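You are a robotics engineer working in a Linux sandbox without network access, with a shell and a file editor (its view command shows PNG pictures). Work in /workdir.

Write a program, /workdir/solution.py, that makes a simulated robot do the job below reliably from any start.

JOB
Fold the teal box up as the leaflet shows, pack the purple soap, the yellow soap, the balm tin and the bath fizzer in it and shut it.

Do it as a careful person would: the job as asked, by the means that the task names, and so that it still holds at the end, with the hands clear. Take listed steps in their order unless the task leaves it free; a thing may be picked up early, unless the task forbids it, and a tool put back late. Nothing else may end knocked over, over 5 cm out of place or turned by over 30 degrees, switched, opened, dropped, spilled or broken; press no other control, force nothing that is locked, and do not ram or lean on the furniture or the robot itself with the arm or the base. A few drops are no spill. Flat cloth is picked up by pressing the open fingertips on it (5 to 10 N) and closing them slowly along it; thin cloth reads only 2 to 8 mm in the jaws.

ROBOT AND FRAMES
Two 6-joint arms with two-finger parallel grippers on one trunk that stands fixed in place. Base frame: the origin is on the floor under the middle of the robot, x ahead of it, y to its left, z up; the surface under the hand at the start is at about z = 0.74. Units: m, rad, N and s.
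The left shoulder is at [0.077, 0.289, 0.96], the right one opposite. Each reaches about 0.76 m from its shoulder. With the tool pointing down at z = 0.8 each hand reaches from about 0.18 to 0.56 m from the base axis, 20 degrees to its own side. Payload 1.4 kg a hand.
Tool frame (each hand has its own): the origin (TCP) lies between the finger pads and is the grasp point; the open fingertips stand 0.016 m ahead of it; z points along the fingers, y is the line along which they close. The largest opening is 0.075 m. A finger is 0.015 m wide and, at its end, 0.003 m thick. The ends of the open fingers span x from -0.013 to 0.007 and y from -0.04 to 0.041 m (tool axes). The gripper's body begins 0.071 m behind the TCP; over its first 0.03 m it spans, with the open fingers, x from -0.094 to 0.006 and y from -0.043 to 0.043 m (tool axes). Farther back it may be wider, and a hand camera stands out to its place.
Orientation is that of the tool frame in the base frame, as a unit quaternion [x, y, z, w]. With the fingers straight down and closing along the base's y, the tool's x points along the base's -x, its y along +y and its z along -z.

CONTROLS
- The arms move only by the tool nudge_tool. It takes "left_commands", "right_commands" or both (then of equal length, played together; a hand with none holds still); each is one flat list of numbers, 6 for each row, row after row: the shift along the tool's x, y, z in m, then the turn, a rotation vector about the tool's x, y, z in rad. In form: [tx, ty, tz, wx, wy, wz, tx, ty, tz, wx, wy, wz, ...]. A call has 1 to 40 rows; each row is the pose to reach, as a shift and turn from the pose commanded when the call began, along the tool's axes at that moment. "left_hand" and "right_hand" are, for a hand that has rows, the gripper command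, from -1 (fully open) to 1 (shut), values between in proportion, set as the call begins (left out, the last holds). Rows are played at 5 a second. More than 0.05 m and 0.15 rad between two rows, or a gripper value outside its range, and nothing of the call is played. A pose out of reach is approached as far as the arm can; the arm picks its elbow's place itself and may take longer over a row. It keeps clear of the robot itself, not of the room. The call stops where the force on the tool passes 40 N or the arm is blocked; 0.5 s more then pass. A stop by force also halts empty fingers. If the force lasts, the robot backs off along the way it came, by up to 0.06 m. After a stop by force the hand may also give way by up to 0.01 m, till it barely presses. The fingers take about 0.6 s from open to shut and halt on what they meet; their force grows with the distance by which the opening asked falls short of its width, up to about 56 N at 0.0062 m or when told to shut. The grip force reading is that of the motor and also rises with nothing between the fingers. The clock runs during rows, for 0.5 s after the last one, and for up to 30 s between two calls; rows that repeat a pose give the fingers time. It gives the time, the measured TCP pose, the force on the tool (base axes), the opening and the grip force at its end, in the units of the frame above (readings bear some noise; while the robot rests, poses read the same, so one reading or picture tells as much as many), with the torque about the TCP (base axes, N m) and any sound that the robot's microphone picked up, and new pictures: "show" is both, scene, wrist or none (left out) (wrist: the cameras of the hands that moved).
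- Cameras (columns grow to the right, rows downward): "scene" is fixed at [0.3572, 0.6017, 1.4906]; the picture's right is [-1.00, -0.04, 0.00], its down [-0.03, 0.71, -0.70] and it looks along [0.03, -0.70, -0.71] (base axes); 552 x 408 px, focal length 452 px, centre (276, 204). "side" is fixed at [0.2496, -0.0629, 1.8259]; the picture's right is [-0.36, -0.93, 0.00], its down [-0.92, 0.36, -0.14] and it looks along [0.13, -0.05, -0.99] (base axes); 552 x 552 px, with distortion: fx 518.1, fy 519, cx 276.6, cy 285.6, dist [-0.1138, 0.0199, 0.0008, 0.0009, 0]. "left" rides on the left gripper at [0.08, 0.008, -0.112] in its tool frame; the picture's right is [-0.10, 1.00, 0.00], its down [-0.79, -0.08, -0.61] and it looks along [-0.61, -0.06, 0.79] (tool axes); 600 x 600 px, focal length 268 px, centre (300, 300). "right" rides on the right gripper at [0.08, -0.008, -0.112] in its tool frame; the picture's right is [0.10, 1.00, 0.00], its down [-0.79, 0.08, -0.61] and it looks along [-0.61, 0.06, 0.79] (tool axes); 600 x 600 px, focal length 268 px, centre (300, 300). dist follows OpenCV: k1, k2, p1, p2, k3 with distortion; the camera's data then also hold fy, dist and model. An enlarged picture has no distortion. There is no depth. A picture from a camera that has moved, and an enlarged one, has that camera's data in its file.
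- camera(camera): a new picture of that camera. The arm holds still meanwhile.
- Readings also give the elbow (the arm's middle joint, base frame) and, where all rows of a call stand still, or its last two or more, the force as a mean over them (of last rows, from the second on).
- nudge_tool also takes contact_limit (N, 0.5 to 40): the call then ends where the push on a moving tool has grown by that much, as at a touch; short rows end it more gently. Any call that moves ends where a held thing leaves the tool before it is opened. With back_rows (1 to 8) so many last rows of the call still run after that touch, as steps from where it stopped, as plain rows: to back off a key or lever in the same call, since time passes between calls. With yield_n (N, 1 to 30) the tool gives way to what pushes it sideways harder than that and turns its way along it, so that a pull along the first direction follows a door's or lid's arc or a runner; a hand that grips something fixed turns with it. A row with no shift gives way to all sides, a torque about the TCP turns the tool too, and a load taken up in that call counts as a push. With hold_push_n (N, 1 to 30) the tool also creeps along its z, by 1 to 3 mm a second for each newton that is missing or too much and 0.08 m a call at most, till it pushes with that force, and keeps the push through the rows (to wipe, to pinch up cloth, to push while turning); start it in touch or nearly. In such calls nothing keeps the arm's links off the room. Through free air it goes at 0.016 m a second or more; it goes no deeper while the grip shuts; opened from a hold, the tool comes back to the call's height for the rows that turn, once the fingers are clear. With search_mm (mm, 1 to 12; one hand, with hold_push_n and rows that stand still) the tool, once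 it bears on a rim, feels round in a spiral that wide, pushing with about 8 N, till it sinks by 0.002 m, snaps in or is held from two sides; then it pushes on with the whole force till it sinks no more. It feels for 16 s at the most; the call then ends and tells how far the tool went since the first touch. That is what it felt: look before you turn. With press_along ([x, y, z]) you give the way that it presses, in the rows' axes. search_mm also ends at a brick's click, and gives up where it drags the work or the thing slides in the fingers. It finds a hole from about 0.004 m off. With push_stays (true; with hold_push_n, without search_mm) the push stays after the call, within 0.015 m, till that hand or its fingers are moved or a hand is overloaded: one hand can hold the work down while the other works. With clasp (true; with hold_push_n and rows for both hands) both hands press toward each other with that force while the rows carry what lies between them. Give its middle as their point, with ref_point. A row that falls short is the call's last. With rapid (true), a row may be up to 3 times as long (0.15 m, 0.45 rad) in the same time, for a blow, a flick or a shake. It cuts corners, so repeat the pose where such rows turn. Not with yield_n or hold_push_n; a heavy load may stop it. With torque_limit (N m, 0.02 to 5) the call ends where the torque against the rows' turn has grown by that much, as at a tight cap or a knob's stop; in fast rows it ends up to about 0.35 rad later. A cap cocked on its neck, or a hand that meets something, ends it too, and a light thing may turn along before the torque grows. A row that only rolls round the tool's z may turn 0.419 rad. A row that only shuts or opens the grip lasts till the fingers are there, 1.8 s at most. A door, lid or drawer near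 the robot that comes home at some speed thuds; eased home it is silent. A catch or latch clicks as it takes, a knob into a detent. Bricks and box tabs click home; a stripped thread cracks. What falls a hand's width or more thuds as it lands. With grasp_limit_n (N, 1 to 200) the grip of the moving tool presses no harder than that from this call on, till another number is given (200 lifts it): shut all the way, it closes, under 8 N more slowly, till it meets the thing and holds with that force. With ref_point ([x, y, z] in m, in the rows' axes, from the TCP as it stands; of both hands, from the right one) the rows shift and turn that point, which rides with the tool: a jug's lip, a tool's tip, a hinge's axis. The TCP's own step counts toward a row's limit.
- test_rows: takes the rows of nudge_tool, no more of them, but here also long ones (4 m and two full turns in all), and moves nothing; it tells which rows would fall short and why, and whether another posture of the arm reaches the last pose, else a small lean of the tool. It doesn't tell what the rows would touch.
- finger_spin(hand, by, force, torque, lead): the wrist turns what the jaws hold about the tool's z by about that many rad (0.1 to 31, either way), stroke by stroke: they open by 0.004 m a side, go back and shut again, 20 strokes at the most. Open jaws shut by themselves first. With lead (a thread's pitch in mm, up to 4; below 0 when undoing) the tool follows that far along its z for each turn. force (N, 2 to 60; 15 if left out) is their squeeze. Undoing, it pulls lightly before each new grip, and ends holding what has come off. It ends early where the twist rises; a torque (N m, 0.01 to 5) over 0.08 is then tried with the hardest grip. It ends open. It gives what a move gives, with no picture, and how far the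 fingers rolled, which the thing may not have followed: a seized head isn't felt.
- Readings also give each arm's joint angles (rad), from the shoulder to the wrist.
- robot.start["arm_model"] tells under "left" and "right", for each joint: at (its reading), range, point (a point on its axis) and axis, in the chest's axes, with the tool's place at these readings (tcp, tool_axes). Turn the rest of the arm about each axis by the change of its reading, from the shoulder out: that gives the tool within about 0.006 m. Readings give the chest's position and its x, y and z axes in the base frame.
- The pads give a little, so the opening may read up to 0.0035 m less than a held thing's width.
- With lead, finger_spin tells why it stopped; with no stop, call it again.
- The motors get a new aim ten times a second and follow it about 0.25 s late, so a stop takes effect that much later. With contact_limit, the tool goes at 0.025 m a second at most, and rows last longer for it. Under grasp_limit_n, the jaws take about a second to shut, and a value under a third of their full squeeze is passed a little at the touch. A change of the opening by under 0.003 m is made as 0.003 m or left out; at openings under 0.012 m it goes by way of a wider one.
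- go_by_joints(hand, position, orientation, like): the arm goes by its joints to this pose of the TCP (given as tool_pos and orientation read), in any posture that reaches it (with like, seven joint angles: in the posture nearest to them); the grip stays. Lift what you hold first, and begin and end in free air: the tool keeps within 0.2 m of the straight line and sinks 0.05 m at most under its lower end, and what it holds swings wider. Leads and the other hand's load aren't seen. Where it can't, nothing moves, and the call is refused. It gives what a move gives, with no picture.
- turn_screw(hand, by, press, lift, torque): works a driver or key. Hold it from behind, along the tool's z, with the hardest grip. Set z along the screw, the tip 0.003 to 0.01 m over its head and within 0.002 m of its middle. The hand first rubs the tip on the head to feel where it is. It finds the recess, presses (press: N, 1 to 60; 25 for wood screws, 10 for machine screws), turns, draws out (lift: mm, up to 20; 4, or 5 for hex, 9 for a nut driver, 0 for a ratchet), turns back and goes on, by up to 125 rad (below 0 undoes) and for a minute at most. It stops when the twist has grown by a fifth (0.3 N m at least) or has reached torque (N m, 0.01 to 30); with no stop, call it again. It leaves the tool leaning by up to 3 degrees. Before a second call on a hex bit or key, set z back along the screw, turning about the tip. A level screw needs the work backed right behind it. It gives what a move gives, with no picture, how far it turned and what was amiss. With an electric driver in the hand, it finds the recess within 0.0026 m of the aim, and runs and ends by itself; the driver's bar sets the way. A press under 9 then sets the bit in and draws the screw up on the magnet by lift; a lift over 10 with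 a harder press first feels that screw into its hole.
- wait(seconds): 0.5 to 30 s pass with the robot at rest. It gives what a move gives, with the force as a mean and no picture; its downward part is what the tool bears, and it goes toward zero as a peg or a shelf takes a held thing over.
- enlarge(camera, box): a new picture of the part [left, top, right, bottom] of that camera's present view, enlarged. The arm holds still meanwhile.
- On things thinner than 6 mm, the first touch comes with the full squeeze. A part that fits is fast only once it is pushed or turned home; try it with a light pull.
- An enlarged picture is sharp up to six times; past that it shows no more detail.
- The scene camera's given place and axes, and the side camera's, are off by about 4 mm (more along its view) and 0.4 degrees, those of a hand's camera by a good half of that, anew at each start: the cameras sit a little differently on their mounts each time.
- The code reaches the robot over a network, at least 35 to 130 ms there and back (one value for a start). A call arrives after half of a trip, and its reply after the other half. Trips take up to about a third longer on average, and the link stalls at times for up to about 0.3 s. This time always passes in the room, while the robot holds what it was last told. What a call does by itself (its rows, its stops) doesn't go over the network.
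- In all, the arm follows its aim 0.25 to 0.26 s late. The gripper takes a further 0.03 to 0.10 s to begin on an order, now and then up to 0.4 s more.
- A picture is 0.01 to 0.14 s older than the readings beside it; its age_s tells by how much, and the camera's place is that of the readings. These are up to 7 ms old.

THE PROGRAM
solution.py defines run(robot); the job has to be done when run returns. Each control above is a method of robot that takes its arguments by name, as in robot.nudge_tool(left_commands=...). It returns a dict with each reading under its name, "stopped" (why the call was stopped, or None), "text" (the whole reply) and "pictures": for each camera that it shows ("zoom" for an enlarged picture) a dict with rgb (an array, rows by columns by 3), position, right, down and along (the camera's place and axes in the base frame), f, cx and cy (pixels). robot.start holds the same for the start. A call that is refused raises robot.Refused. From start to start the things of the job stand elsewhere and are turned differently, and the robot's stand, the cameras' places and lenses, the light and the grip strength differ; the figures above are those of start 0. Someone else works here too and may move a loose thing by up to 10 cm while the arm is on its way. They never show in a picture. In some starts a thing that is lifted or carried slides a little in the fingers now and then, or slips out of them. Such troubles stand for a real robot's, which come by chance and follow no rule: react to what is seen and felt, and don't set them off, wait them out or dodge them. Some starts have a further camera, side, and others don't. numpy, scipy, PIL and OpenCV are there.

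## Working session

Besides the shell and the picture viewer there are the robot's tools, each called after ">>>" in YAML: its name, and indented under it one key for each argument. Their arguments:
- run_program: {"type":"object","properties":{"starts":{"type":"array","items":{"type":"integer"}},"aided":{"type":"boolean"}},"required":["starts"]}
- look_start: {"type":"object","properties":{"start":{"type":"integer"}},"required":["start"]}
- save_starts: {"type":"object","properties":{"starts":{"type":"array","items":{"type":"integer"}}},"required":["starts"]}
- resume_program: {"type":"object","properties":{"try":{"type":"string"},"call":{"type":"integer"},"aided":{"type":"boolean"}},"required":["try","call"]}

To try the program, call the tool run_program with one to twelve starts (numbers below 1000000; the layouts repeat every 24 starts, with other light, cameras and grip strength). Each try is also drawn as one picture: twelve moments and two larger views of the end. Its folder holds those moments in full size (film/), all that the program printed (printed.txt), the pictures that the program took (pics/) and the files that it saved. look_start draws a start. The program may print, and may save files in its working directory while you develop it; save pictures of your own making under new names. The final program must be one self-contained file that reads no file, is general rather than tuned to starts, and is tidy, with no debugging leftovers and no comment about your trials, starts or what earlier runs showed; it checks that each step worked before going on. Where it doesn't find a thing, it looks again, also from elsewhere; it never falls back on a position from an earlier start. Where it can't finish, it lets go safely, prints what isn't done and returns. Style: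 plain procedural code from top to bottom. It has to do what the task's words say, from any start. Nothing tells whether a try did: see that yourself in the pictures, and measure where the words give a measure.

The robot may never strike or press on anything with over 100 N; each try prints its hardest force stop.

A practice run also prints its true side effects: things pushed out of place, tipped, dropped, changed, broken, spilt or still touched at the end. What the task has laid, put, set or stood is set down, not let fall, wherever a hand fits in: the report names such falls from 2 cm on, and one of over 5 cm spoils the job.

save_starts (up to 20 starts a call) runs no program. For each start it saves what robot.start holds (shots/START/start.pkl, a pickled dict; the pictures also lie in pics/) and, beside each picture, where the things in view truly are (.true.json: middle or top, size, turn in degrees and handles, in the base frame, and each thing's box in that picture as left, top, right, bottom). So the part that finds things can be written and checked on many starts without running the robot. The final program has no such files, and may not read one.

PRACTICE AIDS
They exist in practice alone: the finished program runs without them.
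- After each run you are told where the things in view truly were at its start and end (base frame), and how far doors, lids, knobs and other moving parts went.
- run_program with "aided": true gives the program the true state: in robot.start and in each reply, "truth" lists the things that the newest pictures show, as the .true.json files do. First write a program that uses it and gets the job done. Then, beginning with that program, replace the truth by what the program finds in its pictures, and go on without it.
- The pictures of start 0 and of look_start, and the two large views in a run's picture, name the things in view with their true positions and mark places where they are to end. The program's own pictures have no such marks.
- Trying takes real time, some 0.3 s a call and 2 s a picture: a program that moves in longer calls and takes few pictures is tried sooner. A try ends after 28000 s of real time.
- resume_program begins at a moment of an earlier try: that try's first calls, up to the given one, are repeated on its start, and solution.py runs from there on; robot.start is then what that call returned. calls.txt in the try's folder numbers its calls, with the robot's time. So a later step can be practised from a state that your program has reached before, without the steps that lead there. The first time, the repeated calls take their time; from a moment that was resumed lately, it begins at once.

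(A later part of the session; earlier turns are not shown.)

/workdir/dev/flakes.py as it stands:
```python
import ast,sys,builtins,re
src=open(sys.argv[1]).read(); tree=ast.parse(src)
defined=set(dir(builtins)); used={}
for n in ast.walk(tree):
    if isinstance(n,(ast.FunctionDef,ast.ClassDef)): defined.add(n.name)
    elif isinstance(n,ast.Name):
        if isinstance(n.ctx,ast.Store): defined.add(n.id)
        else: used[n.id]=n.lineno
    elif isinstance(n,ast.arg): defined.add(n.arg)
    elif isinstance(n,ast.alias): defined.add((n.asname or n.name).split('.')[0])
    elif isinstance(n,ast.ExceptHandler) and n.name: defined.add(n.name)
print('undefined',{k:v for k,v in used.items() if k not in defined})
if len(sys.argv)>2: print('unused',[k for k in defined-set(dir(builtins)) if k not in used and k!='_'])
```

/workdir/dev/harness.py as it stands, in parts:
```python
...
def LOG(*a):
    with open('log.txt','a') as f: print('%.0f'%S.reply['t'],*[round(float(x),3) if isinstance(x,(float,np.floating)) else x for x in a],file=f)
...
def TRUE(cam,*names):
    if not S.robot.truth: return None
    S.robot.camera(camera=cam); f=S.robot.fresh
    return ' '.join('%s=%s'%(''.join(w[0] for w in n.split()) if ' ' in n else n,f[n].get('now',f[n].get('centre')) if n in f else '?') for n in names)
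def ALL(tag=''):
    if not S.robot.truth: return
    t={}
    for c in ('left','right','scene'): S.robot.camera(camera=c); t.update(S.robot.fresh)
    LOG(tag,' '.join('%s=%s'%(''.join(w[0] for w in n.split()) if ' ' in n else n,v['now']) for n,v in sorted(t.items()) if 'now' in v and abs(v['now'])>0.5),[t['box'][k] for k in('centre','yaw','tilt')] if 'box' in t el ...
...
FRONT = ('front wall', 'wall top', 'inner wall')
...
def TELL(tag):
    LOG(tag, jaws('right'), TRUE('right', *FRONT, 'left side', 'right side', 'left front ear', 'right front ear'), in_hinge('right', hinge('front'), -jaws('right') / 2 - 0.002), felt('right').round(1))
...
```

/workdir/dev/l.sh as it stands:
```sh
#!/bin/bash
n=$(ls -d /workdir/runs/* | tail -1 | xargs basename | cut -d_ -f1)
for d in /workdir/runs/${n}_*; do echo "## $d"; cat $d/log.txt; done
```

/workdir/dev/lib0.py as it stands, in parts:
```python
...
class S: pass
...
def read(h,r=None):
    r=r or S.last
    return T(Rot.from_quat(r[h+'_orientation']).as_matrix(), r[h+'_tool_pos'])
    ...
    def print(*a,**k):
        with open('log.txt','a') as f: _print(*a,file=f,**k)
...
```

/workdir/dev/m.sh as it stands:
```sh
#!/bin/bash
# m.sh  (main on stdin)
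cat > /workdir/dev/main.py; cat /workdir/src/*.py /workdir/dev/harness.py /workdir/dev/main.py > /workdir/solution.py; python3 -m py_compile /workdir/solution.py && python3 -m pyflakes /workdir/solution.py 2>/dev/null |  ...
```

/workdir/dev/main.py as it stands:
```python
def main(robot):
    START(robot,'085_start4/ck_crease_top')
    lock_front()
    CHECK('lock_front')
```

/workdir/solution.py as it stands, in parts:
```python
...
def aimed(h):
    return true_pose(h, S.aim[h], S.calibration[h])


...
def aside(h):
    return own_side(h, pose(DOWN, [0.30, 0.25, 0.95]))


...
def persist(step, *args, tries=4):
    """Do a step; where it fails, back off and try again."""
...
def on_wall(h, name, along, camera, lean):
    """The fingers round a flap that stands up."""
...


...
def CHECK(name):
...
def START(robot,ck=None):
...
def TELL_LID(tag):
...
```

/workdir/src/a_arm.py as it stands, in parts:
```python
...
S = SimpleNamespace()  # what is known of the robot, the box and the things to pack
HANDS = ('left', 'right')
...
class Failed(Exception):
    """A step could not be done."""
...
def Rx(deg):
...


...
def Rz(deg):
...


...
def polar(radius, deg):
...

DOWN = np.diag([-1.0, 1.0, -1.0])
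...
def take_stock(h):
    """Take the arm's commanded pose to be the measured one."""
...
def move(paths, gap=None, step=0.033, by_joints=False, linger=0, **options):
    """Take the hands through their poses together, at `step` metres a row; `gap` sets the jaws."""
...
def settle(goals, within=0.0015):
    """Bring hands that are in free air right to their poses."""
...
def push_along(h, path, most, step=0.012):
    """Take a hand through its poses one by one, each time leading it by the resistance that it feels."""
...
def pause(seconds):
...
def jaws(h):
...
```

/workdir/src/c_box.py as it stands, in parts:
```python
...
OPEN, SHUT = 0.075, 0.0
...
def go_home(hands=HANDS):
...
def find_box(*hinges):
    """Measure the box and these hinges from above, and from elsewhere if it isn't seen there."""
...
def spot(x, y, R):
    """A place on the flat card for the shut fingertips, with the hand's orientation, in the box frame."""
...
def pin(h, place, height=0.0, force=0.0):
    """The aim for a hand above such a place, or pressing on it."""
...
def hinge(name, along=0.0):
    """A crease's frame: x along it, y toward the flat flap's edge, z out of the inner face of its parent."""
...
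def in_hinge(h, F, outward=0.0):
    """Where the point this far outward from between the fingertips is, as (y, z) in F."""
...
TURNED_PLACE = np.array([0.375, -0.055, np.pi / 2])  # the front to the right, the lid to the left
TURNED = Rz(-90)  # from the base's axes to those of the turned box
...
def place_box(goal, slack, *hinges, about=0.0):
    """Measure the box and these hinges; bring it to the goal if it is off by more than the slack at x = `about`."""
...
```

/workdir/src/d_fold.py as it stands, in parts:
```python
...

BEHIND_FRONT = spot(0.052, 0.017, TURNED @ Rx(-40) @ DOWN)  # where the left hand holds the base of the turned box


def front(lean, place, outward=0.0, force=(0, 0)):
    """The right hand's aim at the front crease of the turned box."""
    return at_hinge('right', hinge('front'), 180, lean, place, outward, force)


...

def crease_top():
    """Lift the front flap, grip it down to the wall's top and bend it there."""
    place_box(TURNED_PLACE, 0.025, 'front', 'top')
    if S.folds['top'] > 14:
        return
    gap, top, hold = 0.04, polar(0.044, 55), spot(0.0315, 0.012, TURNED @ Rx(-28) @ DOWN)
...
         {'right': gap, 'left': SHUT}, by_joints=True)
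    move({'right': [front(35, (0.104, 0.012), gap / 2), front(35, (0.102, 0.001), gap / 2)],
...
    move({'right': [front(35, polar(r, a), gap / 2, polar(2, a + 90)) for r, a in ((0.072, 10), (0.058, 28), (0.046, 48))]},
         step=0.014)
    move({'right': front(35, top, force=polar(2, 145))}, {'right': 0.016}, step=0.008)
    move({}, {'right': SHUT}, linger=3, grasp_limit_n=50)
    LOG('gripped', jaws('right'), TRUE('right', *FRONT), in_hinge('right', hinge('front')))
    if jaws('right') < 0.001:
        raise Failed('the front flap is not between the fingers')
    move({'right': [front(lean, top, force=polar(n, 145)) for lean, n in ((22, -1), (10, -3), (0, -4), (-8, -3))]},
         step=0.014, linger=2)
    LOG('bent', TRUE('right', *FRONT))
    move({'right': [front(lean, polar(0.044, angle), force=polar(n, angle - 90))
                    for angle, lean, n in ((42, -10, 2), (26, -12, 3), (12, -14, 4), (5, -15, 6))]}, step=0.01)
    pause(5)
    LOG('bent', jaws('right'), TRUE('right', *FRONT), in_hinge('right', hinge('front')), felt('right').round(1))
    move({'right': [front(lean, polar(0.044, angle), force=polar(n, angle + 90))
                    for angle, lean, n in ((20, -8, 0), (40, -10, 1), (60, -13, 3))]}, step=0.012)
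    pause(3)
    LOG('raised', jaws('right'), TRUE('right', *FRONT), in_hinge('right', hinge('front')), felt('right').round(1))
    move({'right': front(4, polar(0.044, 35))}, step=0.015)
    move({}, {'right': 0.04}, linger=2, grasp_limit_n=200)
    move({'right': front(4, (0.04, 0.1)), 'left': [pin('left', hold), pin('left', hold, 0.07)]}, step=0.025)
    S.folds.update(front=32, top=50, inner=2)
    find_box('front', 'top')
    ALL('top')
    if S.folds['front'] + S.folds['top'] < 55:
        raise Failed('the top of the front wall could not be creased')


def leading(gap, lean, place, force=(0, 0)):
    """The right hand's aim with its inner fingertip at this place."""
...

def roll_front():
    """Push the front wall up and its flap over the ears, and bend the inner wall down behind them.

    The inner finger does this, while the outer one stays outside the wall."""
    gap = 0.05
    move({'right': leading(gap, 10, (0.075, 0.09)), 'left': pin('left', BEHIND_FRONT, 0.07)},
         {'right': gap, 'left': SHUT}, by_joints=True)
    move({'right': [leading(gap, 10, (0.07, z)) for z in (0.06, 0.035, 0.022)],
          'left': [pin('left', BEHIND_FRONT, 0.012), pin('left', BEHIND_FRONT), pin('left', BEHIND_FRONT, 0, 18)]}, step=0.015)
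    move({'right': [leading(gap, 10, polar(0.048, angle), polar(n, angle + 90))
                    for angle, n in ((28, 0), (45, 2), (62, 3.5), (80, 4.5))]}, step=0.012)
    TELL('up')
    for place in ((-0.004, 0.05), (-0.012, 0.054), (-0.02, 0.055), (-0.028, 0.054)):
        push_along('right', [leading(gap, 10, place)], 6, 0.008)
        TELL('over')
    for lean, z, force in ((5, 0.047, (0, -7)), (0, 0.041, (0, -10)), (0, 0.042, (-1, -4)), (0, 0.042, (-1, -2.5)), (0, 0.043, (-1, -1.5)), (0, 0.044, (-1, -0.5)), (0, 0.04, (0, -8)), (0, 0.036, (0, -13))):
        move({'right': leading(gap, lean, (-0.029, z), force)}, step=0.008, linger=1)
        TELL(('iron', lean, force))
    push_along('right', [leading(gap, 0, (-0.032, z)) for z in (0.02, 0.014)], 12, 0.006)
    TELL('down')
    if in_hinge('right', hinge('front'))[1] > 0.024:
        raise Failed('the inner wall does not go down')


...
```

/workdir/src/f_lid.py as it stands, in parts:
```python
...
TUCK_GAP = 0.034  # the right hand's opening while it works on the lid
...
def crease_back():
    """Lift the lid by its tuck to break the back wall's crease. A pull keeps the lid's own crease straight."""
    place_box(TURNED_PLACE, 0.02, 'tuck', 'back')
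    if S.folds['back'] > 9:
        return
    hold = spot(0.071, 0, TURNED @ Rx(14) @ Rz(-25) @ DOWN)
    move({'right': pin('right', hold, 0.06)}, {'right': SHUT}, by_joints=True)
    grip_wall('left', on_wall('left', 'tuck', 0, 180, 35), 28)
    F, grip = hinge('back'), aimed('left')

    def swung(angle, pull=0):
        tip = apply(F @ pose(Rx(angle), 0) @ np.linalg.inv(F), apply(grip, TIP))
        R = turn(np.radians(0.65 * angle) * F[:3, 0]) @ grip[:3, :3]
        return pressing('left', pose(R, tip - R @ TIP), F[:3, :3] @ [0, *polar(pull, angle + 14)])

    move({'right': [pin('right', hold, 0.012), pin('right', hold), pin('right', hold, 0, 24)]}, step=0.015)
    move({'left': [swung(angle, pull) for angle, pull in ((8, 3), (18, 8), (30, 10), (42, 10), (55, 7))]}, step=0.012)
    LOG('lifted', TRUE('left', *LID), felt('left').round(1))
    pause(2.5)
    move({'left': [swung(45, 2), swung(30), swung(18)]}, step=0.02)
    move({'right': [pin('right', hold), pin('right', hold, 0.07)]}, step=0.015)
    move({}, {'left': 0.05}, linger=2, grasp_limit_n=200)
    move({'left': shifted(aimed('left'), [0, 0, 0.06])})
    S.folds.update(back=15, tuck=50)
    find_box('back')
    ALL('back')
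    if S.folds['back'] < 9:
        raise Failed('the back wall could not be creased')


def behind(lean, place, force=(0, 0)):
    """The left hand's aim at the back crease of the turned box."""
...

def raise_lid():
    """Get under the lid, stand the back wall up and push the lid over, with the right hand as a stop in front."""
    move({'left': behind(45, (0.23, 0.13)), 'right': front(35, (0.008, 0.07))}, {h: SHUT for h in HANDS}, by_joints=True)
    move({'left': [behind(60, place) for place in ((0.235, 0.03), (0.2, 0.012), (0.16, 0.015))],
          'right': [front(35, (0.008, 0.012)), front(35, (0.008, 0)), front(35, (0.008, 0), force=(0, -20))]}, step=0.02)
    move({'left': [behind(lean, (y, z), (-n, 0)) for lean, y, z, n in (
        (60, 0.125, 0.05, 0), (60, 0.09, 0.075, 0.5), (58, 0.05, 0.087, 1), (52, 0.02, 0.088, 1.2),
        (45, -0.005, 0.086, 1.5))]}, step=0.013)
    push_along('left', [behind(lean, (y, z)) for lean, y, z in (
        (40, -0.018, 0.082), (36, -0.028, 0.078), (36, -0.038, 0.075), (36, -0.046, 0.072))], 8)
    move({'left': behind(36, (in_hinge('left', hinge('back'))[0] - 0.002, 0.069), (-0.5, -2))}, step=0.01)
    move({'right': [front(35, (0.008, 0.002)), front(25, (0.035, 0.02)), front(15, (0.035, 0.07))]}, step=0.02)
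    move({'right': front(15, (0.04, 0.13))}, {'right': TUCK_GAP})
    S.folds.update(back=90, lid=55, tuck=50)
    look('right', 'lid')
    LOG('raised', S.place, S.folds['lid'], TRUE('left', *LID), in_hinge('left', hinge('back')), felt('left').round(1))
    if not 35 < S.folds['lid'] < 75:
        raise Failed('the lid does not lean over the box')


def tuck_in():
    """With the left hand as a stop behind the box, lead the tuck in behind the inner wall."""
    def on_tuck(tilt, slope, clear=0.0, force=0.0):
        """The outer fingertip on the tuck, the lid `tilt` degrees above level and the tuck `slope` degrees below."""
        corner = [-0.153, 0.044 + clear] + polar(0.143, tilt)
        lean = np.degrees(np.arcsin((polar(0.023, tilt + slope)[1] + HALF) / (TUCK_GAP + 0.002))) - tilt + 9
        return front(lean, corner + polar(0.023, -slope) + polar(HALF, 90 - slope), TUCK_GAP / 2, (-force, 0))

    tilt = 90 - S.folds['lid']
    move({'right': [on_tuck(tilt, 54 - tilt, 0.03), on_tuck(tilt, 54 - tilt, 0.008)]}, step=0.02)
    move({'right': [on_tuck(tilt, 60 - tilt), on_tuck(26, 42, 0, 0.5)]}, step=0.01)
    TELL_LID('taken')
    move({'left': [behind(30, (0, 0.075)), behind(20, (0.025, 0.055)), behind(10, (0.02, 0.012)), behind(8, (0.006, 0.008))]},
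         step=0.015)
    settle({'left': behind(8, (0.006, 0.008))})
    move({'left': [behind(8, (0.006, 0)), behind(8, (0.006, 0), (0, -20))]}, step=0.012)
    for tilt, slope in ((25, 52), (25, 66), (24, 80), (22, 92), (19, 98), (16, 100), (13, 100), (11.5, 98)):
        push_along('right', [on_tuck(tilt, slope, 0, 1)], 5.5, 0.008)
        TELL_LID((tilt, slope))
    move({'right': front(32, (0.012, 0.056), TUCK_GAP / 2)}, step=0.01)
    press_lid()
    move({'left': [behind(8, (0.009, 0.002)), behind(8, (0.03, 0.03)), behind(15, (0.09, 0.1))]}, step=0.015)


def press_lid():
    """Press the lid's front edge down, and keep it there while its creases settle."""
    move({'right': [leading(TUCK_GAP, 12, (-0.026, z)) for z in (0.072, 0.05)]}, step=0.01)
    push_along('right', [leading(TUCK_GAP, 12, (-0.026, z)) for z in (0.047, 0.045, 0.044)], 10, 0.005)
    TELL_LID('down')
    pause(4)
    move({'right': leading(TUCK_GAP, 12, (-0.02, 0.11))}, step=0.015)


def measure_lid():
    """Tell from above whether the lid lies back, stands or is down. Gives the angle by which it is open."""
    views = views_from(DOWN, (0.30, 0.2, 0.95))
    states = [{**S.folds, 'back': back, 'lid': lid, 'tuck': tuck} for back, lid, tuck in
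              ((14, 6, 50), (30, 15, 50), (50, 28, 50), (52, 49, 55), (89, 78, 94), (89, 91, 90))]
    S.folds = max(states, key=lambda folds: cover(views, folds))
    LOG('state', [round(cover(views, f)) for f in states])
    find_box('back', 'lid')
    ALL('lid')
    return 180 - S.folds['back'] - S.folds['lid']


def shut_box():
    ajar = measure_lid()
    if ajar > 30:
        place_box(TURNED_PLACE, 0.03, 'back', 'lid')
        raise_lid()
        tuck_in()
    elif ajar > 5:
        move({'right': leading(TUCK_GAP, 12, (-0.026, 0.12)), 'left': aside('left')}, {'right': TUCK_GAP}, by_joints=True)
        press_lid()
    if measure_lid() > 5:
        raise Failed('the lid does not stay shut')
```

```bash
cd /workdir && cat > /tmp/a.py <<'EOF'
p='/workdir/src/d_fold.py'; s=open(p).read()
a=s.index("BEHIND_FRONT = spot"); b=s.index("def front(")
s=s[:a].rstrip('\n')+'\n\n'+s[b:]
a=s.index("def crease_top")
s=s[:a]+'''def crease_top():
    """Lift the front flap, grip it down to the wall's top and bend it there by lowering the wall again."""
    place_box(TURNED_PLACE, 0.025, 'front', 'top')
    if S.folds['top'] > 14:
        return
    gap, hold = 0.04, spot(0.0315, 0.012, TURNED @ Rx(-28) @ DOWN)

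    def at_top(angle, lean, lift=0.0):
        return front(lean, polar(0.044, angle), force=polar(lift, angle + 90))

    move({'right': front(35, (0.106, 0.05), gap / 2), 'left': pin('left', hold, 0.07)},
         {'right': gap, 'left': SHUT}, by_joints=True)
    move({'right': [front(35, (0.104, 0.012), gap / 2), front(35, (0.102, 0.001), gap / 2)],
          'left': [pin('left', hold, 0.012), pin('left', hold)]}, step=0.018)
    move({'right': front(35, (0.084, 0.001), gap / 2, (-1, 0)), 'left': pin('left', hold, 0, 18)}, step=0.012)
    move({'right': [front(35, polar(r, a), gap / 2, polar(2, a + 90)) for r, a in ((0.072, 10), (0.058, 28), (0.046, 48))]},
         step=0.014)
    move({'right': at_top(55, 35, 2)}, {'right': 0.016}, step=0.008)
    move({}, {'right': SHUT}, linger=3, grasp_limit_n=50)
    LOG('gripped', jaws('right'), TRUE('right', *FRONT), in_hinge('right', hinge('front')))
    if jaws('right') < 0.001:
        raise Failed('the front flap is not between the fingers')
    move({'right': [at_top(55, lean, lift) for lean, lift in ((22, -1), (10, -3), (0, -4), (-8, -3))]}, step=0.014, linger=2)
    LOG('bent', TRUE('right', *FRONT))
    move({'right': [at_top(42, -10, -2), at_top(26, -12, -3), at_top(12, -14, -4), at_top(5, -15, -6)]}, step=0.01)
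    pause(4)
    LOG('bent', TRUE('right', *FRONT))
    move({'right': [at_top(20, -8), at_top(40, -10, 1), at_top(60, -13, 3), at_top(30, 10)]}, step=0.012)
    move({}, {'right': gap}, linger=2, grasp_limit_n=200)
    move({'right': front(10, (0.05, 0.1)), 'left': [pin('left', hold), pin('left', hold, 0.07)]}, step=0.025)
    S.folds.update(front=20, top=50)
    find_box('front', 'top')
    ALL('top')
    if S.folds['front'] + S.folds['top'] < 45:
        raise Failed('the top of the front wall could not be creased')


def leading(gap, lean, place, force=(0, 0)):
    """The right hand's aim with its inner fingertip at this place."""
    return front(lean, place, -gap / 2 - 0.002, force)


def roll_front(hold):
    """With the inner finger, push the front wall up, its flap over the ears and the inner wall down behind them.

    The flap takes the ears along as it presses the sides upright; easing off lets them spring back to the wall."""
    gap = 0.05
    move({'right': leading(gap, 10, (0.075, 0.09)), 'left': pin('left', hold, 0.07)},
         {'right': gap, 'left': SHUT}, by_joints=True)
    move({'right': [leading(gap, 10, (0.07, z)) for z in (0.06, 0.035, 0.022)],
          'left': [pin('left', hold, 0.012), pin('left', hold), pin('left', hold, 0, 18)]}, step=0.015)
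    move({'right': [leading(gap, 10, polar(0.045, angle), polar(n, angle + 90))
                    for angle, n in ((28, 0), (45, 2), (62, 3), (80, 3.5))]}, step=0.012)
    TELL('up')
    push_along('right', [leading(gap, 10, place) for place in ((-0.004, 0.05), (-0.016, 0.054), (-0.028, 0.052))], 6, 0.008)
    TELL('over')
    move({'right': [leading(gap, 5, (-0.029, 0.047), (0, -7)), leading(gap, 0, (-0.029, 0.041), (0, -10))]}, step=0.006, linger=1)
    TELL('flat')
    for ease in (0.044, 0.047, 0.05, 0.05):
        if in_hinge('right', hinge('front'))[1] < 0.03:
            break
        move({'right': leading(gap, 0, (-0.029, ease), (-1, -0.5))}, step=0.008, linger=3)
        TELL('eased')
        move({'right': [leading(gap, 0, (-0.03, z), (0, -n)) for z, n in ((0.04, 8), (0.036, 15))]}, step=0.006, linger=2)
        TELL('bent')
    push_along('right', [leading(gap, 0, (-0.032, z)) for z in (0.02, 0.012)], 12, 0.006)
    TELL('down')
    if in_hinge('right', hinge('front'))[1] > 0.024:
        raise Failed('the inner wall does not go down')


def seat_front():
    """Pinch the inner wall upright and slide it down until its tabs click into their slots."""
    S.clicks = 0
    move({}, {'right': SHUT}, linger=5, grasp_limit_n=50)
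    TELL('pinched')
    if jaws('right') < 0.006:
        raise Failed('the inner wall is not between the fingers')
    for squeeze in (10, 18, 30):
        middle, low = in_hinge('right', hinge('front'))
        move({'right': front(0, (middle, low))}, step=0.012)
        move({}, {'right': 0.016}, linger=1, grasp_limit_n=200)
        move({'right': front(0, (middle, 0.02))}, step=0.012, linger=1)
        move({}, {'right': SHUT}, linger=5, grasp_limit_n=squeeze)
        move({'right': [front(0, (middle, 0.02), force=(0, -n)) for n in (10, 15, 19)]}, step=0.004, linger=1)
        TELL(('seat', squeeze))
        if S.clicks:
            return
    raise Failed('the tabs did not click home')


def press_front():
    """Press the latched wall home from above."""
    middle, low = in_hinge('right', hinge('front'))
    move({'right': front(0, (middle, low))}, step=0.012)
    move({}, {'right': 0.022}, linger=1, grasp_limit_n=200)
    move({'right': front(0, (middle, 0.056))}, step=0.02)
    move({}, {'right': SHUT}, linger=2)
    settle({'right': front(0, (middle - 0.001, 0.054))})
    move({'right': [front(0, (middle - 0.001, 0.044), force=(0, -n)) for n in (0, 8, 16, 24)]}, step=0.008, linger=2)
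    TELL('pressed')
    move({'right': [front(0, (middle - 0.001, 0.047)), front(0, (middle, 0.1))]}, step=0.02)


def lock_front():
    place_box(TURNED_PLACE, 0.025, 'front', 'top', 'inner')
    hold = spot(0.0315, 0.012, TURNED @ Rx(-28) @ DOWN)
    S.folds.update(front=50, top=52, inner=25)
    roll_front(hold)
    seat_front()
    press_front()
    move({'left': [pin('left', hold), pin('left', hold, 0.09)]}, step=0.02)
    S.folds.update({name: 90 for h in HANDS for name in ('front', 'top', 'inner', h + ' side', h + ' front ear')})
    find_box('front')
    if S.folds['front'] < 78:
        raise Failed('the front wall does not stay up')
'''
# one hold for both
s=s.replace("def front(lean","BEHIND_FRONT = spot(0.0315, 0.012, TURNED @ Rx(-28) @ DOWN)  # where the left hand holds the base of the turned box\n\n\ndef front(lean")
s=s.replace("    hold = spot(0.0315, 0.012, TURNED @ Rx(-28) @ DOWN)\n","").replace("gap, hold = 0.04, spot(0.0315, 0.012, TURNED @ Rx(-28) @ DOWN)","gap = 0.04")
a=s.index("def crease_top"); s=s[:a]+s[a:].replace("roll_front(hold)","roll_front()").replace("'left', hold","'left', BEHIND_FRONT")
open(p,'w').write(s)

p='/workdir/src/f_lid.py'; s=open(p).read()
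s=s.replace("hold = spot(0.071, 0, TURNED @ Rx(14) @ Rz(-25) @ DOWN)","hold = spot(0.066, 0.012, TURNED @ Rx(10) @ Rz(-12) @ DOWN)")
open(p,'w').write(s)
EOF
python3 /tmp/a.py; grep -A14 "checkpoint flaps" runs/080_start3/log.txt | cut -c1-200;  grep -A40 "checkpoint flaps" runs/080_start0/log.txt | cut -c1-160; grep -A22 "checkpoint flaps" runs/080_start7/log.txt | cut -c1-160
```

```text
779 == checkpoint flaps call 532
782 found [ 0.376  -0.0632  1.6094] {'tuck': 63, 'back': 0}
791 gripped 0.002
799 lifted bw=2.9 lid=67.4 tuck=20.2 lw=96.9 rw=97.0 [-0.9  3.7 12.3]
813 found [ 0.3762 -0.0631  1.6049] {'back': 19}
813 back fw=89.3 iw=89.1 lbe=83.4 lfe=89.5 ls=89.1 lw=96.9 lid=24.7 rw=97.0 tuck=43.0 wt=90.0 [[0.377, -0.064, 0.741], 1.0, 0]
813 == checkpoint back call 553
815 state [46045, 33376, 17982, 13849, 10786, 13653]
816 found [ 0.3764 -0.0624  1.6036] {'back': 7, 'lid': 16}
816 lid fw=89.3 iw=89.1 lbe=83.4 lfe=89.5 ls=89.1 lw=96.9 lid=24.7 rw=97.0 tuck=43.0 wt=90.0 [[0.377, -0.064, 0.741], 1.0, 0]
818 found [ 0.3763 -0.0624  1.6035] {'back': 6, 'lid': 17}
837 !!LOOK True 0.956 [156] call 576
837 raised [ 0.378  -0.0679  1.6062] 42.955 bw=2.8 lid=128.3 tuck=43.0 lw=106.9 rw=97.0 [-0.0228  0.074 ] [ 0.7 -3.7 -4.9]
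844 taken bw=2.8 lid=128.3 tuck=43.0 [-0.0071  0.0924] [-0.1  0.3  0.1]
852 (25, 52) bw=0.8 lid=104.9 tuck=43.0 [-0.012   0.0892] [-0.2  0.4  0. ]
759 == checkpoint flaps call 528
763 found [ 0.3761 -0.0584  1.5929] {'tuck': 62, 'back': 0}
771 gripped 0.002
779 lifted bw=48.9 lid=10.8 tuck=30.7 lw=96.7 rw=91.2 [-0.4  1.8  4.3]
793 found [ 0.3762 -0.0576  1.5944] {'back': 18}
793 back fw=89.3 iw=92.0 lbe=83.6 lfe=89.5 ls=88.9 lw=96.7 rw=91.2 tuck=48.3 wt=87.0 [[0.377, -0.06, 0.741], 1.0, 0]
793 == checkpoint back call 549
795 state [45048, 30863, 15805, 10340, 7766, 10684]
796 found [ 0.3763 -0.057   1.5953] {'back': 21, 'lid': -3}
796 lid fw=89.3 iw=92.0 lbe=83.6 lfe=89.5 ls=88.9 lw=96.7 rw=91.2 tuck=48.3 wt=87.0 [[0.377, -0.06, 0.741], 1.0, 0]
798 found [ 0.3763 -0.0571  1.5952] {'back': 21, 'lid': -3}
817 raised [ 0.3764 -0.0648  1.5953] 54.438 bw=90.6 lid=53.7 tuck=48.3 lw=96.7 rw=91.2 [-0.0398  0.0719] [ 0.3 -1.7 -3.1]
822 taken bw=90.6 lid=63.2 tuck=62.8 [-0.0068  0.0933] [ 0.3  0.5 -0.2]
828 (25, 52) bw=90.0 lid=64.2 tuck=71.1 [-0.0092  0.09  ] [ 0.5  1.6 -1. ]
830 (25, 66) bw=90.0 lid=65.2 tuck=87.1 [-0.0131  0.0833] [ 0.9  2.4 -0.7]
831 (24, 80) bw=90.0 lid=65.4 tuck=103.6 [-0.019   0.0805] [ 1.3  3.  -0.8]
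832 (22, 92) bw=89.9 lid=66.1 tuck=111.2 [-0.0215  0.0786] [ 1.8  4.4 -2.6]
833 (19, 98) bw=89.9 lid=70.7 tuck=113.3 [-0.0215  0.0663] [ 1.7  4.2 -0.9]
834 (16, 100) bw=89.9 lid=72.2 tuck=113.3 [-0.021  0.062] [ 1.7  4.4 -1. ]
835 (13, 100) bw=89.9 lid=74.7 tuck=113.3 [-0.0203  0.0551] [ 1.8  4.  -0.1]
836 (11.5, 98) bw=89.9 lid=74.3 tuck=112.8 [-0.0202  0.054 ] [ 1.7  3.6 -0.2]
844 down bw=89.9 lid=87.4 tuck=23.8 [0.0094 0.0414] [ 1.   2.1 -7.9]
856 state [14424, 23211, 33688, 47350, 22247, 20010]
858 found [ 0.3752 -0.0609  1.5903] {'back': 52, 'lid': 50}
858 lid fw=89.3 iw=92.0 lbe=85.8 lfe=89.5 ls=88.9 lw=96.5 lid=51.0 rw=91.2 tuck=48.0 wt=87.0 [[0.376, -0.065, 0.741], 1.0, 0]
858 !!FAILED shut_box [] the lid does not stay shut
863 state [13634, 22348, 33486, 47930, 22661, 20298]
864 found [ 0.375  -0.0609  1.5895] {'back': 52, 'lid': 50}
864 lid fw=89.3 iw=92.0 lbe=85.8 lfe=89.5 ls=88.9 lw=96.5 lid=51.0 rw=91.2 tuck=48.0 wt=87.0 [[0.376, -0.065, 0.741], 1.0, 0]
866 found [ 0.375  -0.061   1.5893] {'back': 52, 'lid': 50}
885 raised [ 0.3784 -0.0699  1.5773] 37.705 bw=69.9 lid=60.7 tuck=48.0 lw=95.3 rw=87.7 [-0.025   0.0845] [ 1.1 -4.2 -7.5]
893 taken bw=74.3 lid=59.8 tuck=83.7 [-0.0372  0.1224] [ 1.3 -2.8 -9. ]
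901 (25, 52) bw=84.0 lid=72.5 tuck=63.4 [-0.0063  0.0823] [-0.2  1.3 -0.7]
902 (25, 66) bw=83.9 lid=70.6 tuck=78.2 [-0.0133  0.0832] [-0.2  1.9  0.4]
903 (24, 80) bw=83.9 lid=69.6 tuck=93.3 [-0.0204  0.0828] [-0.3  2.1  0.5]
904 (22, 92) bw=83.9 lid=71.0 tuck=101.8 [-0.0231  0.0781] [-0.3  2.7 -0.6]
905 (19, 98) bw=84.3 lid=74.0 tuck=103.2 [-0.0233  0.0698] [ 0.1  3.  -1.1]
907 (16, 100) bw=84.9 lid=76.7 tuck=103.1 [-0.0219  0.0621] [ 0.4  3.  -0.7]
908 (13, 100) bw=85.3 lid=79.1 tuck=101.4 [-0.0199  0.0551] [ 0.4  2.9 -0.5]
909 (11.5, 98) bw=85.6 lid=80.8 tuck=98.7 [-0.0182  0.0506] [ 0.6  2.8 -0.2]
918 down bw=87.0 lid=92.6 tuck=86.8 [0.0178 0.0367] [-0.1  8.  -0.6]
776 == checkpoint flaps call 516
780 found [ 0.3704 -0.0572  1.5836] {'tuck': 64, 'back': 0}
789 gripped 0.003
797 lifted bw=48.3 lid=11.5 tuck=31.3 lw=94.0 rw=92.5 [-0.2  1.4  4.8]
811 found [ 0.3704 -0.0575  1.5822] {'back': 19}
811 back fw=89.3 iw=88.6 lbe=83.4 lfe=89.5 ls=89.1 lw=94.0 rw=92.5 tuck=48.8 wt=90.4 [[0.371, -0.056, 0.741], 1.0, 0]
811 == checkpoint back call 537
813 state [44870, 31483, 16450, 12160, 8636, 11512]
815 found [ 0.371  -0.057   1.5836] {'back': 21, 'lid': -2}
815 lid fw=89.3 iw=88.6 lbe=83.4 lfe=89.5 ls=89.1 lw=94.0 rw=92.5 tuck=48.8 wt=90.4 [[0.371, -0.056, 0.741], 1.0, 0]
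817 found [ 0.3708 -0.0572  1.5832] {'back': 21, 'lid': -3}
837 raised [ 0.3708 -0.0658  1.5811] 54.995 bw=90.6 lid=54.5 tuck=49.4 lw=93.9 rw=92.5 [-0.0392  0.0704] [ 0.1 -1.  -2.4]
842 taken bw=90.6 lid=63.1 tuck=63.2 [-0.0074  0.0947] [ 0.3  0.7 -1. ]
848 (25, 52) bw=89.8 lid=65.7 tuck=71.7 [-0.0092  0.0871] [ 0.4  1.4 -0.8]
849 (25, 66) bw=89.8 lid=65.9 tuck=87.3 [-0.0132  0.0836] [ 0.4  2.2 -0.4]
850 (24, 80) bw=89.8 lid=65.8 tuck=102.9 [-0.0187  0.0813] [ 0.4  2.9 -0.9]
852 (22, 92) bw=89.8 lid=68.2 tuck=112.1 [-0.021   0.0752] [ 0.4  3.8 -2. ]
853 (19, 98) bw=89.8 lid=72.0 tuck=112.0 [-0.0209  0.066 ] [ 0.5  4.  -0.5]
854 (16, 100) bw=89.8 lid=74.0 tuck=111.9 [-0.0202  0.0614] [ 0.6  4.4 -0.3]
856 (13, 100) bw=89.8 lid=76.4 tuck=111.9 [-0.0195  0.0555] [ 0.7  4.6 -0.6]
857 (11.5, 98) bw=89.8 lid=78.1 tuck=111.9 [-0.0188  0.0511] [ 0.9  4.4 -0.3]
865 down bw=89.6 lid=90.1 tuck=89.9 [0.0093 0.0375] [-0.1 -0.2 -0. ]
877 state [-10970, -5429, -3300, -4276, 23303, 26187]
```

```bash
cd /workdir && tail -5 runs/080_start7/log.txt | cut -c1-200; tail -12 runs/080_start0/log.txt | cut -c1-200; tail -3 runs/079_start1/log.txt | cut -c1-200; cat shots/0/pics/*scene.true.json | python3 -c "
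import json,sys
for t in json.load(sys.stdin): print({k:v for k,v in t.items() if k!='box'})" | grep -i "lid\|teal box'" | cut -c1-330
```

```text
865 down bw=89.6 lid=90.1 tuck=89.9 [0.0093 0.0375] [-0.1 -0.2 -0. ]
877 state [-10970, -5429, -3300, -4276, 23303, 26187]
879 found [ 0.3708 -0.0661  1.5792] {'back': 87, 'lid': 91}
879 lid fw=89.3 iw=88.6 lbe=89.3 lfe=89.5 ls=89.1 lw=93.9 lid=92.7 rfe=89.5 tuck=86.7 wt=90.4 [[0.372, -0.066, 0.741], 1.0, 0]
879 end fw=89.3 iw=88.6 lbe=89.3 lfe=89.5 ls=89.1 lw=93.9 lid=92.7 rfe=89.5 tuck=86.7 wt=90.4 [[0.372, -0.066, 0.741], 1.0, 0]
902 (25, 66) bw=83.9 lid=70.6 tuck=78.2 [-0.0133  0.0832] [-0.2  1.9  0.4]
903 (24, 80) bw=83.9 lid=69.6 tuck=93.3 [-0.0204  0.0828] [-0.3  2.1  0.5]
904 (22, 92) bw=83.9 lid=71.0 tuck=101.8 [-0.0231  0.0781] [-0.3  2.7 -0.6]
905 (19, 98) bw=84.3 lid=74.0 tuck=103.2 [-0.0233  0.0698] [ 0.1  3.  -1.1]
907 (16, 100) bw=84.9 lid=76.7 tuck=103.1 [-0.0219  0.0621] [ 0.4  3.  -0.7]
908 (13, 100) bw=85.3 lid=79.1 tuck=101.4 [-0.0199  0.0551] [ 0.4  2.9 -0.5]
909 (11.5, 98) bw=85.6 lid=80.8 tuck=98.7 [-0.0182  0.0506] [ 0.6  2.8 -0.2]
918 down bw=87.0 lid=92.6 tuck=86.8 [0.0178 0.0367] [-0.1  8.  -0.6]
929 state [-9151, -3607, -1919, -1936, 24418, 27318]
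931 found [ 0.3757 -0.0677  1.5708] {'back': 87, 'lid': 89}
931 lid bw=86.6 fw=89.3 iw=92.0 lbe=89.4 lfe=89.6 ls=90.9 lw=95.0 lid=88.4 rfe=89.6 tuck=89.4 wt=87.0 [[0.376, -0.071, 0.741], 0.0, 0]
931 end bw=86.6 fw=89.3 iw=92.0 lbe=89.4 lfe=89.6 ls=90.9 lw=95.0 lid=88.4 rfe=89.6 tuck=89.4 wt=87.0 [[0.376, -0.071, 0.741], 0.0, 0]
894 found [ 0.3754 -0.0669  1.5949] {'back': 87, 'lid': 91}
894 lid bw=87.3 fw=89.3 iw=89.6 lbe=89.3 ls=89.1 lw=93.3 lid=92.2 rw=92.4 tuck=87.2 wt=89.5 [[0.378, -0.066, 0.741], 2.0, 0]
894 end bw=87.3 fw=89.3 iw=89.6 lbe=89.3 ls=89.1 lw=93.3 lid=92.2 rw=92.4 tuck=87.2 wt=89.5 [[0.378, -0.066, 0.741], 2.0, 0]Traceback (most recent call last):
  File "<string>", line 3, in <module>
    for t in json.load(sys.stdin): print({k:v for k,v in t.items() if k!='box'})
                                                         ^^^^^^^
AttributeError: 'str' object has no attribute 'items'
```

```bash
cd /workdir && cat > /tmp/a.py <<'EOF'
p='/workdir/src/f_lid.py'; s=open(p).read()
s=s.replace("""    place_box(TURNED_PLACE, 0.02, 'tuck', 'back')
    if S.folds['back'] > 9:
        return
""","""    place_box(TURNED_PLACE, 0.02, 'tuck', 'back', 'lid')
    if S.folds['back'] > 13:
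        return
""")
s=s.replace("""    F, grip = hinge('back'), aimed('left')
""","""    S.folds.update(back=0, lid=0)
    F, grip = hinge('back'), on_wall('left', 'tuck', 0, 180, 35)
""")
s=s.replace("""    S.folds.update(back=15, tuck=50)
    find_box('back')
    ALL('back')
    if S.folds['back'] < 9:""","""    S.folds.update(back=18, tuck=50)
    find_box('back', 'lid')
    ALL('back')
    if S.folds['back'] < 13:""")
a=s.index("def raise_lid"); b=s.index("    move({'right': [front(35, (0.008, 0.002)), front(25")
s=s[:a]+'''def push_lid_over():
    """Lift the lid that lies back, and the back wall with it, and push on until the lid's crease gives."""
    move({'left': [behind(lean, (y, z), (-n, 0)) for lean, y, z, n in (
        (60, 0.125, 0.05, 0), (60, 0.09, 0.075, 0.5), (58, 0.05, 0.087, 1), (52, 0.02, 0.088, 1.2),
        (45, -0.005, 0.086, 1.5))]}, step=0.013)
    push_along('left', [behind(lean, (y, z)) for lean, y, z in (
        (40, -0.018, 0.082), (36, -0.028, 0.078), (36, -0.038, 0.075), (36, -0.046, 0.072))], 8)
    move({'left': behind(36, (in_hinge('left', hinge('back'))[0] - 0.002, 0.069), (-0.5, -2))}, step=0.01)


def push_back_wall():
    """Under a lid that is creased already, push on the wall itself; else the wings would come down on the ears."""
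    move({'left': [behind(lean, (y, z), (-n, 0)) for lean, y, z, n in (
        (60, 0.06, 0.02, 0), (50, 0.025, 0.033, 0.3), (45, 0.008, 0.04, 1), (40, -0.002, 0.046, 1.5))]}, step=0.013)
    move({'left': behind(36, (-0.012, 0.054), (-1.5, -0.5))}, step=0.008, linger=1)


def raise_lid():
    """Get under the lid and stand the back wall up, with the right hand as a stop in front."""
    move({'left': behind(45, (0.23, 0.13)), 'right': front(35, (0.008, 0.07))}, {h: SHUT for h in HANDS}, by_joints=True)
    move({'left': [behind(60, place) for place in ((0.235, 0.03), (0.2, 0.012), (0.16, 0.015))],
          'right': [front(35, (0.008, 0.012)), front(35, (0.008, 0)), front(35, (0.008, 0), force=(0, -20))]}, step=0.02)
    if S.folds['back'] + S.folds['lid'] > 70:
        push_back_wall()
    else:
        push_lid_over()
'''+s[b:]
a=s.index("    for tilt, slope in ((25, 52)"); b=s.index("    press_lid()\n    move({'left': [behind(8, (0.009")
s=s[:a]+'''    for tilt, slope in ((25, 52), (25, 66), (23, 80), (20, 88), (17, 92), (14, 94)):
        push_along('right', [on_tuck(tilt, slope, 0, 1)], 5.5, 0.008)
        TELL_LID((tilt, slope))
    gap = TUCK_GAP + 0.006
    move({'right': [front(lean, (y, 0.051), gap / 2, (-n, -1)) for lean, y, n in ((26, -0.017, 3), (16, -0.012, 1.5), (6, -0.006, 0))]},
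         {'right': gap}, step=0.01, linger=1)
    TELL_LID('handed')
'''+s[b:]
a=s.index("def press_lid"); b=s.index("def measure_lid")
s=s[:a]+'''def on_lid(height):
    """The right hand's inner fingertip over the lid's front edge."""
    return leading(jaws('right'), 12, (-0.026, height))


def press_lid():
    """Press the lid's front edge down, and keep it there while its creases settle."""
    move({'right': on_lid(0.051)}, step=0.008)
    push_along('right', [on_lid(z) for z in (0.047, 0.045, 0.043, 0.043)], 10, 0.005)
    TELL_LID('down')
    pause(8)
    move({'right': on_lid(0.11)}, step=0.015)


'''+s[b:]
s=s.replace("""    elif ajar > 5:
        move({'right': leading(TUCK_GAP, 12, (-0.026, 0.12)), 'left': aside('left')}, {'right': TUCK_GAP}, by_joints=True)
        press_lid()
    if measure_lid() > 5:""","""    elif ajar > 3.5:
        move({'left': aside('left')}, {'right': TUCK_GAP}, by_joints=True)
        move({'right': on_lid(0.13)}, by_joints=True)
        press_lid()
    if measure_lid() > 3.5:""")
open(p,'w').write(s)
EOF
python3 /tmp/a.py; grep -n "" runs/080_start0/calls.txt | sed -n '588,612p' | cut -c1-80; dev/m.sh <<'EOF'
def main(robot):
    START(robot,'080_start0/ck_flaps')
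    persist(crease_back)
    CHECK('back')
    persist(shut_box)
    ALL('end')
EOF
python3 dev/flakes.py solution.py
```

```text
588:588 832.7 s camera
589:589 833.9 s nudge_tool
590:590 833.9 s camera
591:591 835.1 s nudge_tool
592:592 835.2 s camera
593:593 836.2 s nudge_tool
594:594 836.3 s camera
595:595 838.2 s nudge_tool
596:596 841.8 s nudge_tool
597:597 842.7 s nudge_tool
598:598 843.7 s nudge_tool
599:599 844.5 s nudge_tool
600:600 844.6 s camera
601:601 849.2 s wait
602:602 850.9 s nudge_tool
603:603 854.5 s nudge_tool
604:604 856.3 s nudge_tool
605:605 856.4 s camera
606:606 856.5 s camera
607:607 857.8 s nudge_tool
608:608 857.9 s camera
609:609 858.0 s camera
610:610 858.7 s camera
611:611 858.8 s camera
612:612 858.9 s camera
undefined {}
```

>>> resume_program:
  try: "080_start0"
  call: 528
  aided: true

```text
start 0: the program ran to its end; ended at 864 s after 86 calls; force stops 0; side effects: none; picture: runs/088_start0/film.png
truly, at the start (base frame, m): teal box middle [0.394, 0.01, 0.741], turned -111.0 degrees; purple soap middle [0.426, 0.179, 0.751], turned 137.0 degrees; teal box inside top [0.396, 0.009, 0.743], turned -111.0 degrees; yellow soap middle [0.253, -0.265, 0.751], turned -175.0 degrees; balm tin middle [0.245, 0.231, 0.75], turned 130.0 degrees; bath fizzer middle [0.486, -0.266, 0.752], turned 159.0 degrees; teal box left front ear middle [0.34, 0.151, 0.741], turned to -0.0 degrees (shut 90.0, open 0.0); teal box wall top middle [0.279, 0.054, 0.741], turned to -0.0 degrees (shut 90.0, open 0.0); teal box front wall middle [0.302, 0.045, 0.741], turned to -0.0 degrees (shut 90.0, open 0.0); teal box inner wall middle [0.256, 0.062, 0.741], turned to 0.0 degrees (shut 90.0, open 0.0); teal box left side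 middle [0.434, 0.116, 0.741], turned to 0.0 degrees (shut 90.0, open 0.0); teal box right side middle [0.354, -0.096, 0.741], turned to 0.0 degrees (shut 90.0, open 0.0); teal box right front ear middle [0.26, -0.06, 0.741], turned to -0.0 degrees (shut 90.0, open 0.0); teal box right back ear middle [0.445, -0.13, 0.741], turned to 0.0 degrees (shut 90.0, open 0.0); teal box left back ear middle [0.525, 0.081, 0.741], turned to 0.0 degrees (shut 90.0, open 0.0); teal box back wall middle [0.486, -0.025, 0.741], turned to -0.0 degrees (shut 90.0, open 0.0)
truly, at the end (base frame, m): teal box middle [0.378, -0.07, 0.741], turned 1.0 degrees; teal box inside top [0.377, -0.069, 0.743], turned 1.0 degrees; yellow soap middle [0.337, -0.091, 0.754], turned -179.0 degrees; balm tin middle [0.416, -0.035, 0.753], turned -168.0 degrees; bath fizzer middle [0.412, -0.09, 0.755], turned 76.0 degrees; teal box wall top middle [0.379, -0.144, 0.785], turned to 87.0 degrees (shut 90.0, open 0.0); teal box left front ear middle [0.314, -0.145, 0.763], turned to 89.5 degrees (shut 90.0, open 0.0); teal box left lid wing middle [0.292, -0.068, 0.767], turned to 96.7 degrees (shut 90.0, open 0.0); teal box lid middle [0.377, -0.063, 0.783], turned to 93.5 degrees (shut 90.0, open 0.0); teal box left side middle [0.286, -0.072, 0.763], turned to 89.2 degrees (shut 90.0, open 0.0); teal box lid flap middle [0.379, -0.136, 0.765], turned to 86.0 degrees (shut 90.0, open 0.0); teal box inner wall middle [0.379, -0.14, 0.764], turned to 92.0 degrees (shut 90.0, open 0.0); teal box front wall middle [0.379, -0.147, 0.763], turned to 89.3 degrees (shut 90.0, open 0.0); teal box left back ear middle [0.309, 0.002, 0.763], turned to 89.3 degrees (shut 90.0, open 0.0); teal box right front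 ear middle [0.444, -0.142, 0.763], turned to 89.5 degrees (shut 90.0, open 0.0); teal box back wall middle [0.376, 0.007, 0.763], turned to 87.3 degrees (shut 90.0, open 0.0)
truly, parts that move: teal box left front ear turns from 90 (shut) to 0 (open) degrees: -0 at the start, -1.9 to 150.2 on the way, 89.5 at the end; teal box wall top turns from 90 (shut) to 0 (open) degrees: -0 at the start, -0 to 92.5 on the way, 87 at the end; teal box front wall turns from 90 (shut) to 0 (open) degrees: -0 at the start, -0 to 92.2 on the way, 89.3 at the end; teal box inner wall turns from 90 (shut) to 0 (open) degrees: 0 at the start, 0 to 109.3 on the way, 92 at the end; teal box left side turns from 90 (shut) to 0 (open) degrees: 0 at the start, 0 to 135.2 on the way, 89.2 at the end; teal box right side turns from 90 (shut) to 0 (open) degrees: 0 at the start, 0 to 134.8 on the way, 88.8 at the end; teal box right front ear turns from 90 (shut) to 0 (open) degrees: -0 at the start, -1.2 to 153.8 on the way, 89.5 at the end; teal box right back ear turns from 90 (shut) to 0 (open) degrees: 0 at the start, -1.2 to 146.6 on the way, 89.3 at the end
```

```bash
cd /workdir && dev/l.sh | cut -c1-170 | grep -v "^  "
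```

```text
## /workdir/runs/088_start0
763 found [ 0.3764 -0.0579  1.5932] {'tuck': 62, 'back': 2, 'lid': -2}
772 gripped 0.002
780 lifted bw=49.5 lid=10.4 tuck=30.7 lw=96.7 rw=91.2 [-0.4  1.8  4.1]
793 found [ 0.3759 -0.0577  1.596 ] {'back': 21, 'lid': -3}
793 back fw=89.3 iw=92.0 lbe=83.6 lfe=89.5 ls=88.9 lw=96.7 rw=91.2 tuck=48.7 wt=87.0 [[0.377, -0.06, 0.741], 2.0, 0]
793 == checkpoint back call 549
795 state [44984, 30877, 15647, 10198, 7741, 10609]
796 found [ 0.3759 -0.0573  1.5971] {'back': 20, 'lid': -3}
796 lid fw=89.3 iw=92.0 lbe=83.6 lfe=89.5 ls=88.9 lw=96.7 rw=91.2 tuck=48.7 wt=87.0 [[0.377, -0.06, 0.741], 2.0, 0]
798 found [ 0.3759 -0.0573  1.5971] {'back': 20, 'lid': -3}
817 raised [ 0.3761 -0.0651  1.5979] 55.935 bw=90.6 lid=55.2 tuck=48.8 lw=96.7 rw=91.2 [-0.0429  0.072 ] [ 0.2 -1.4 -3.3]
822 taken bw=90.6 lid=63.3 tuck=63.0 [-0.0061  0.0928] [-0.1  0.5 -0.4]
829 (25, 52) bw=89.3 lid=65.5 tuck=69.9 [-0.009  0.088] [ 0.3  1.4 -0.7]
830 (25, 66) bw=89.3 lid=65.9 tuck=86.7 [-0.0132  0.0831] [ 0.4  2.  -0.3]
831 (23, 80) bw=89.3 lid=67.5 tuck=99.3 [-0.0166  0.0773] [0.3 2.5 0.4]
832 (20, 88) bw=89.3 lid=68.9 tuck=101.7 [-0.0185  0.0736] [ 0.6  3.4 -0.6]
834 (17, 92) bw=89.3 lid=72.7 tuck=103.0 [-0.0172  0.0642] [ 1.2  4.2 -0.4]
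835 (14, 94) bw=89.3 lid=75.1 tuck=106.0 [-0.0176  0.0586] [ 1.6  4.6 -0.5]
840 handed bw=89.3 lid=82.2 tuck=94.2 [-0.0127  0.0542] [ 0.5 -0.4 -2.4]
845 down bw=87.5 lid=93.4 tuck=86.2 [0.014  0.0333] [-0.8 -0.5 -0.3]
861 state [-10620, -4766, -2816, -4184, 23872, 26829]
862 found [ 0.3761 -0.0675  1.5915] {'back': 87, 'lid': 92}
862 lid bw=87.3 fw=89.3 iw=92.0 lbe=89.3 lfe=89.5 ls=89.2 lw=96.7 lid=93.5 rfe=89.5 tuck=86.0 wt=87.0 [[0.378, -0.07, 0.741], 1.0, 0]
862 end bw=87.3 fw=89.3 iw=92.0 lbe=89.3 lfe=89.5 ls=89.2 lw=96.7 lid=93.5 rfe=89.5 tuck=86.0 wt=87.0 [[0.378, -0.07, 0.741], 1.0, 0]
```

```bash
cd /workdir && dev/m.sh <<'EOF'
def main(robot):
    START(robot,'080_start0/ck_back')
    for h in HANDS: take_stock(h); S.adrift.add(h)
    go_home()
    persist(shut_box)
    ALL('end')
EOF
```

```text
(no output)
```

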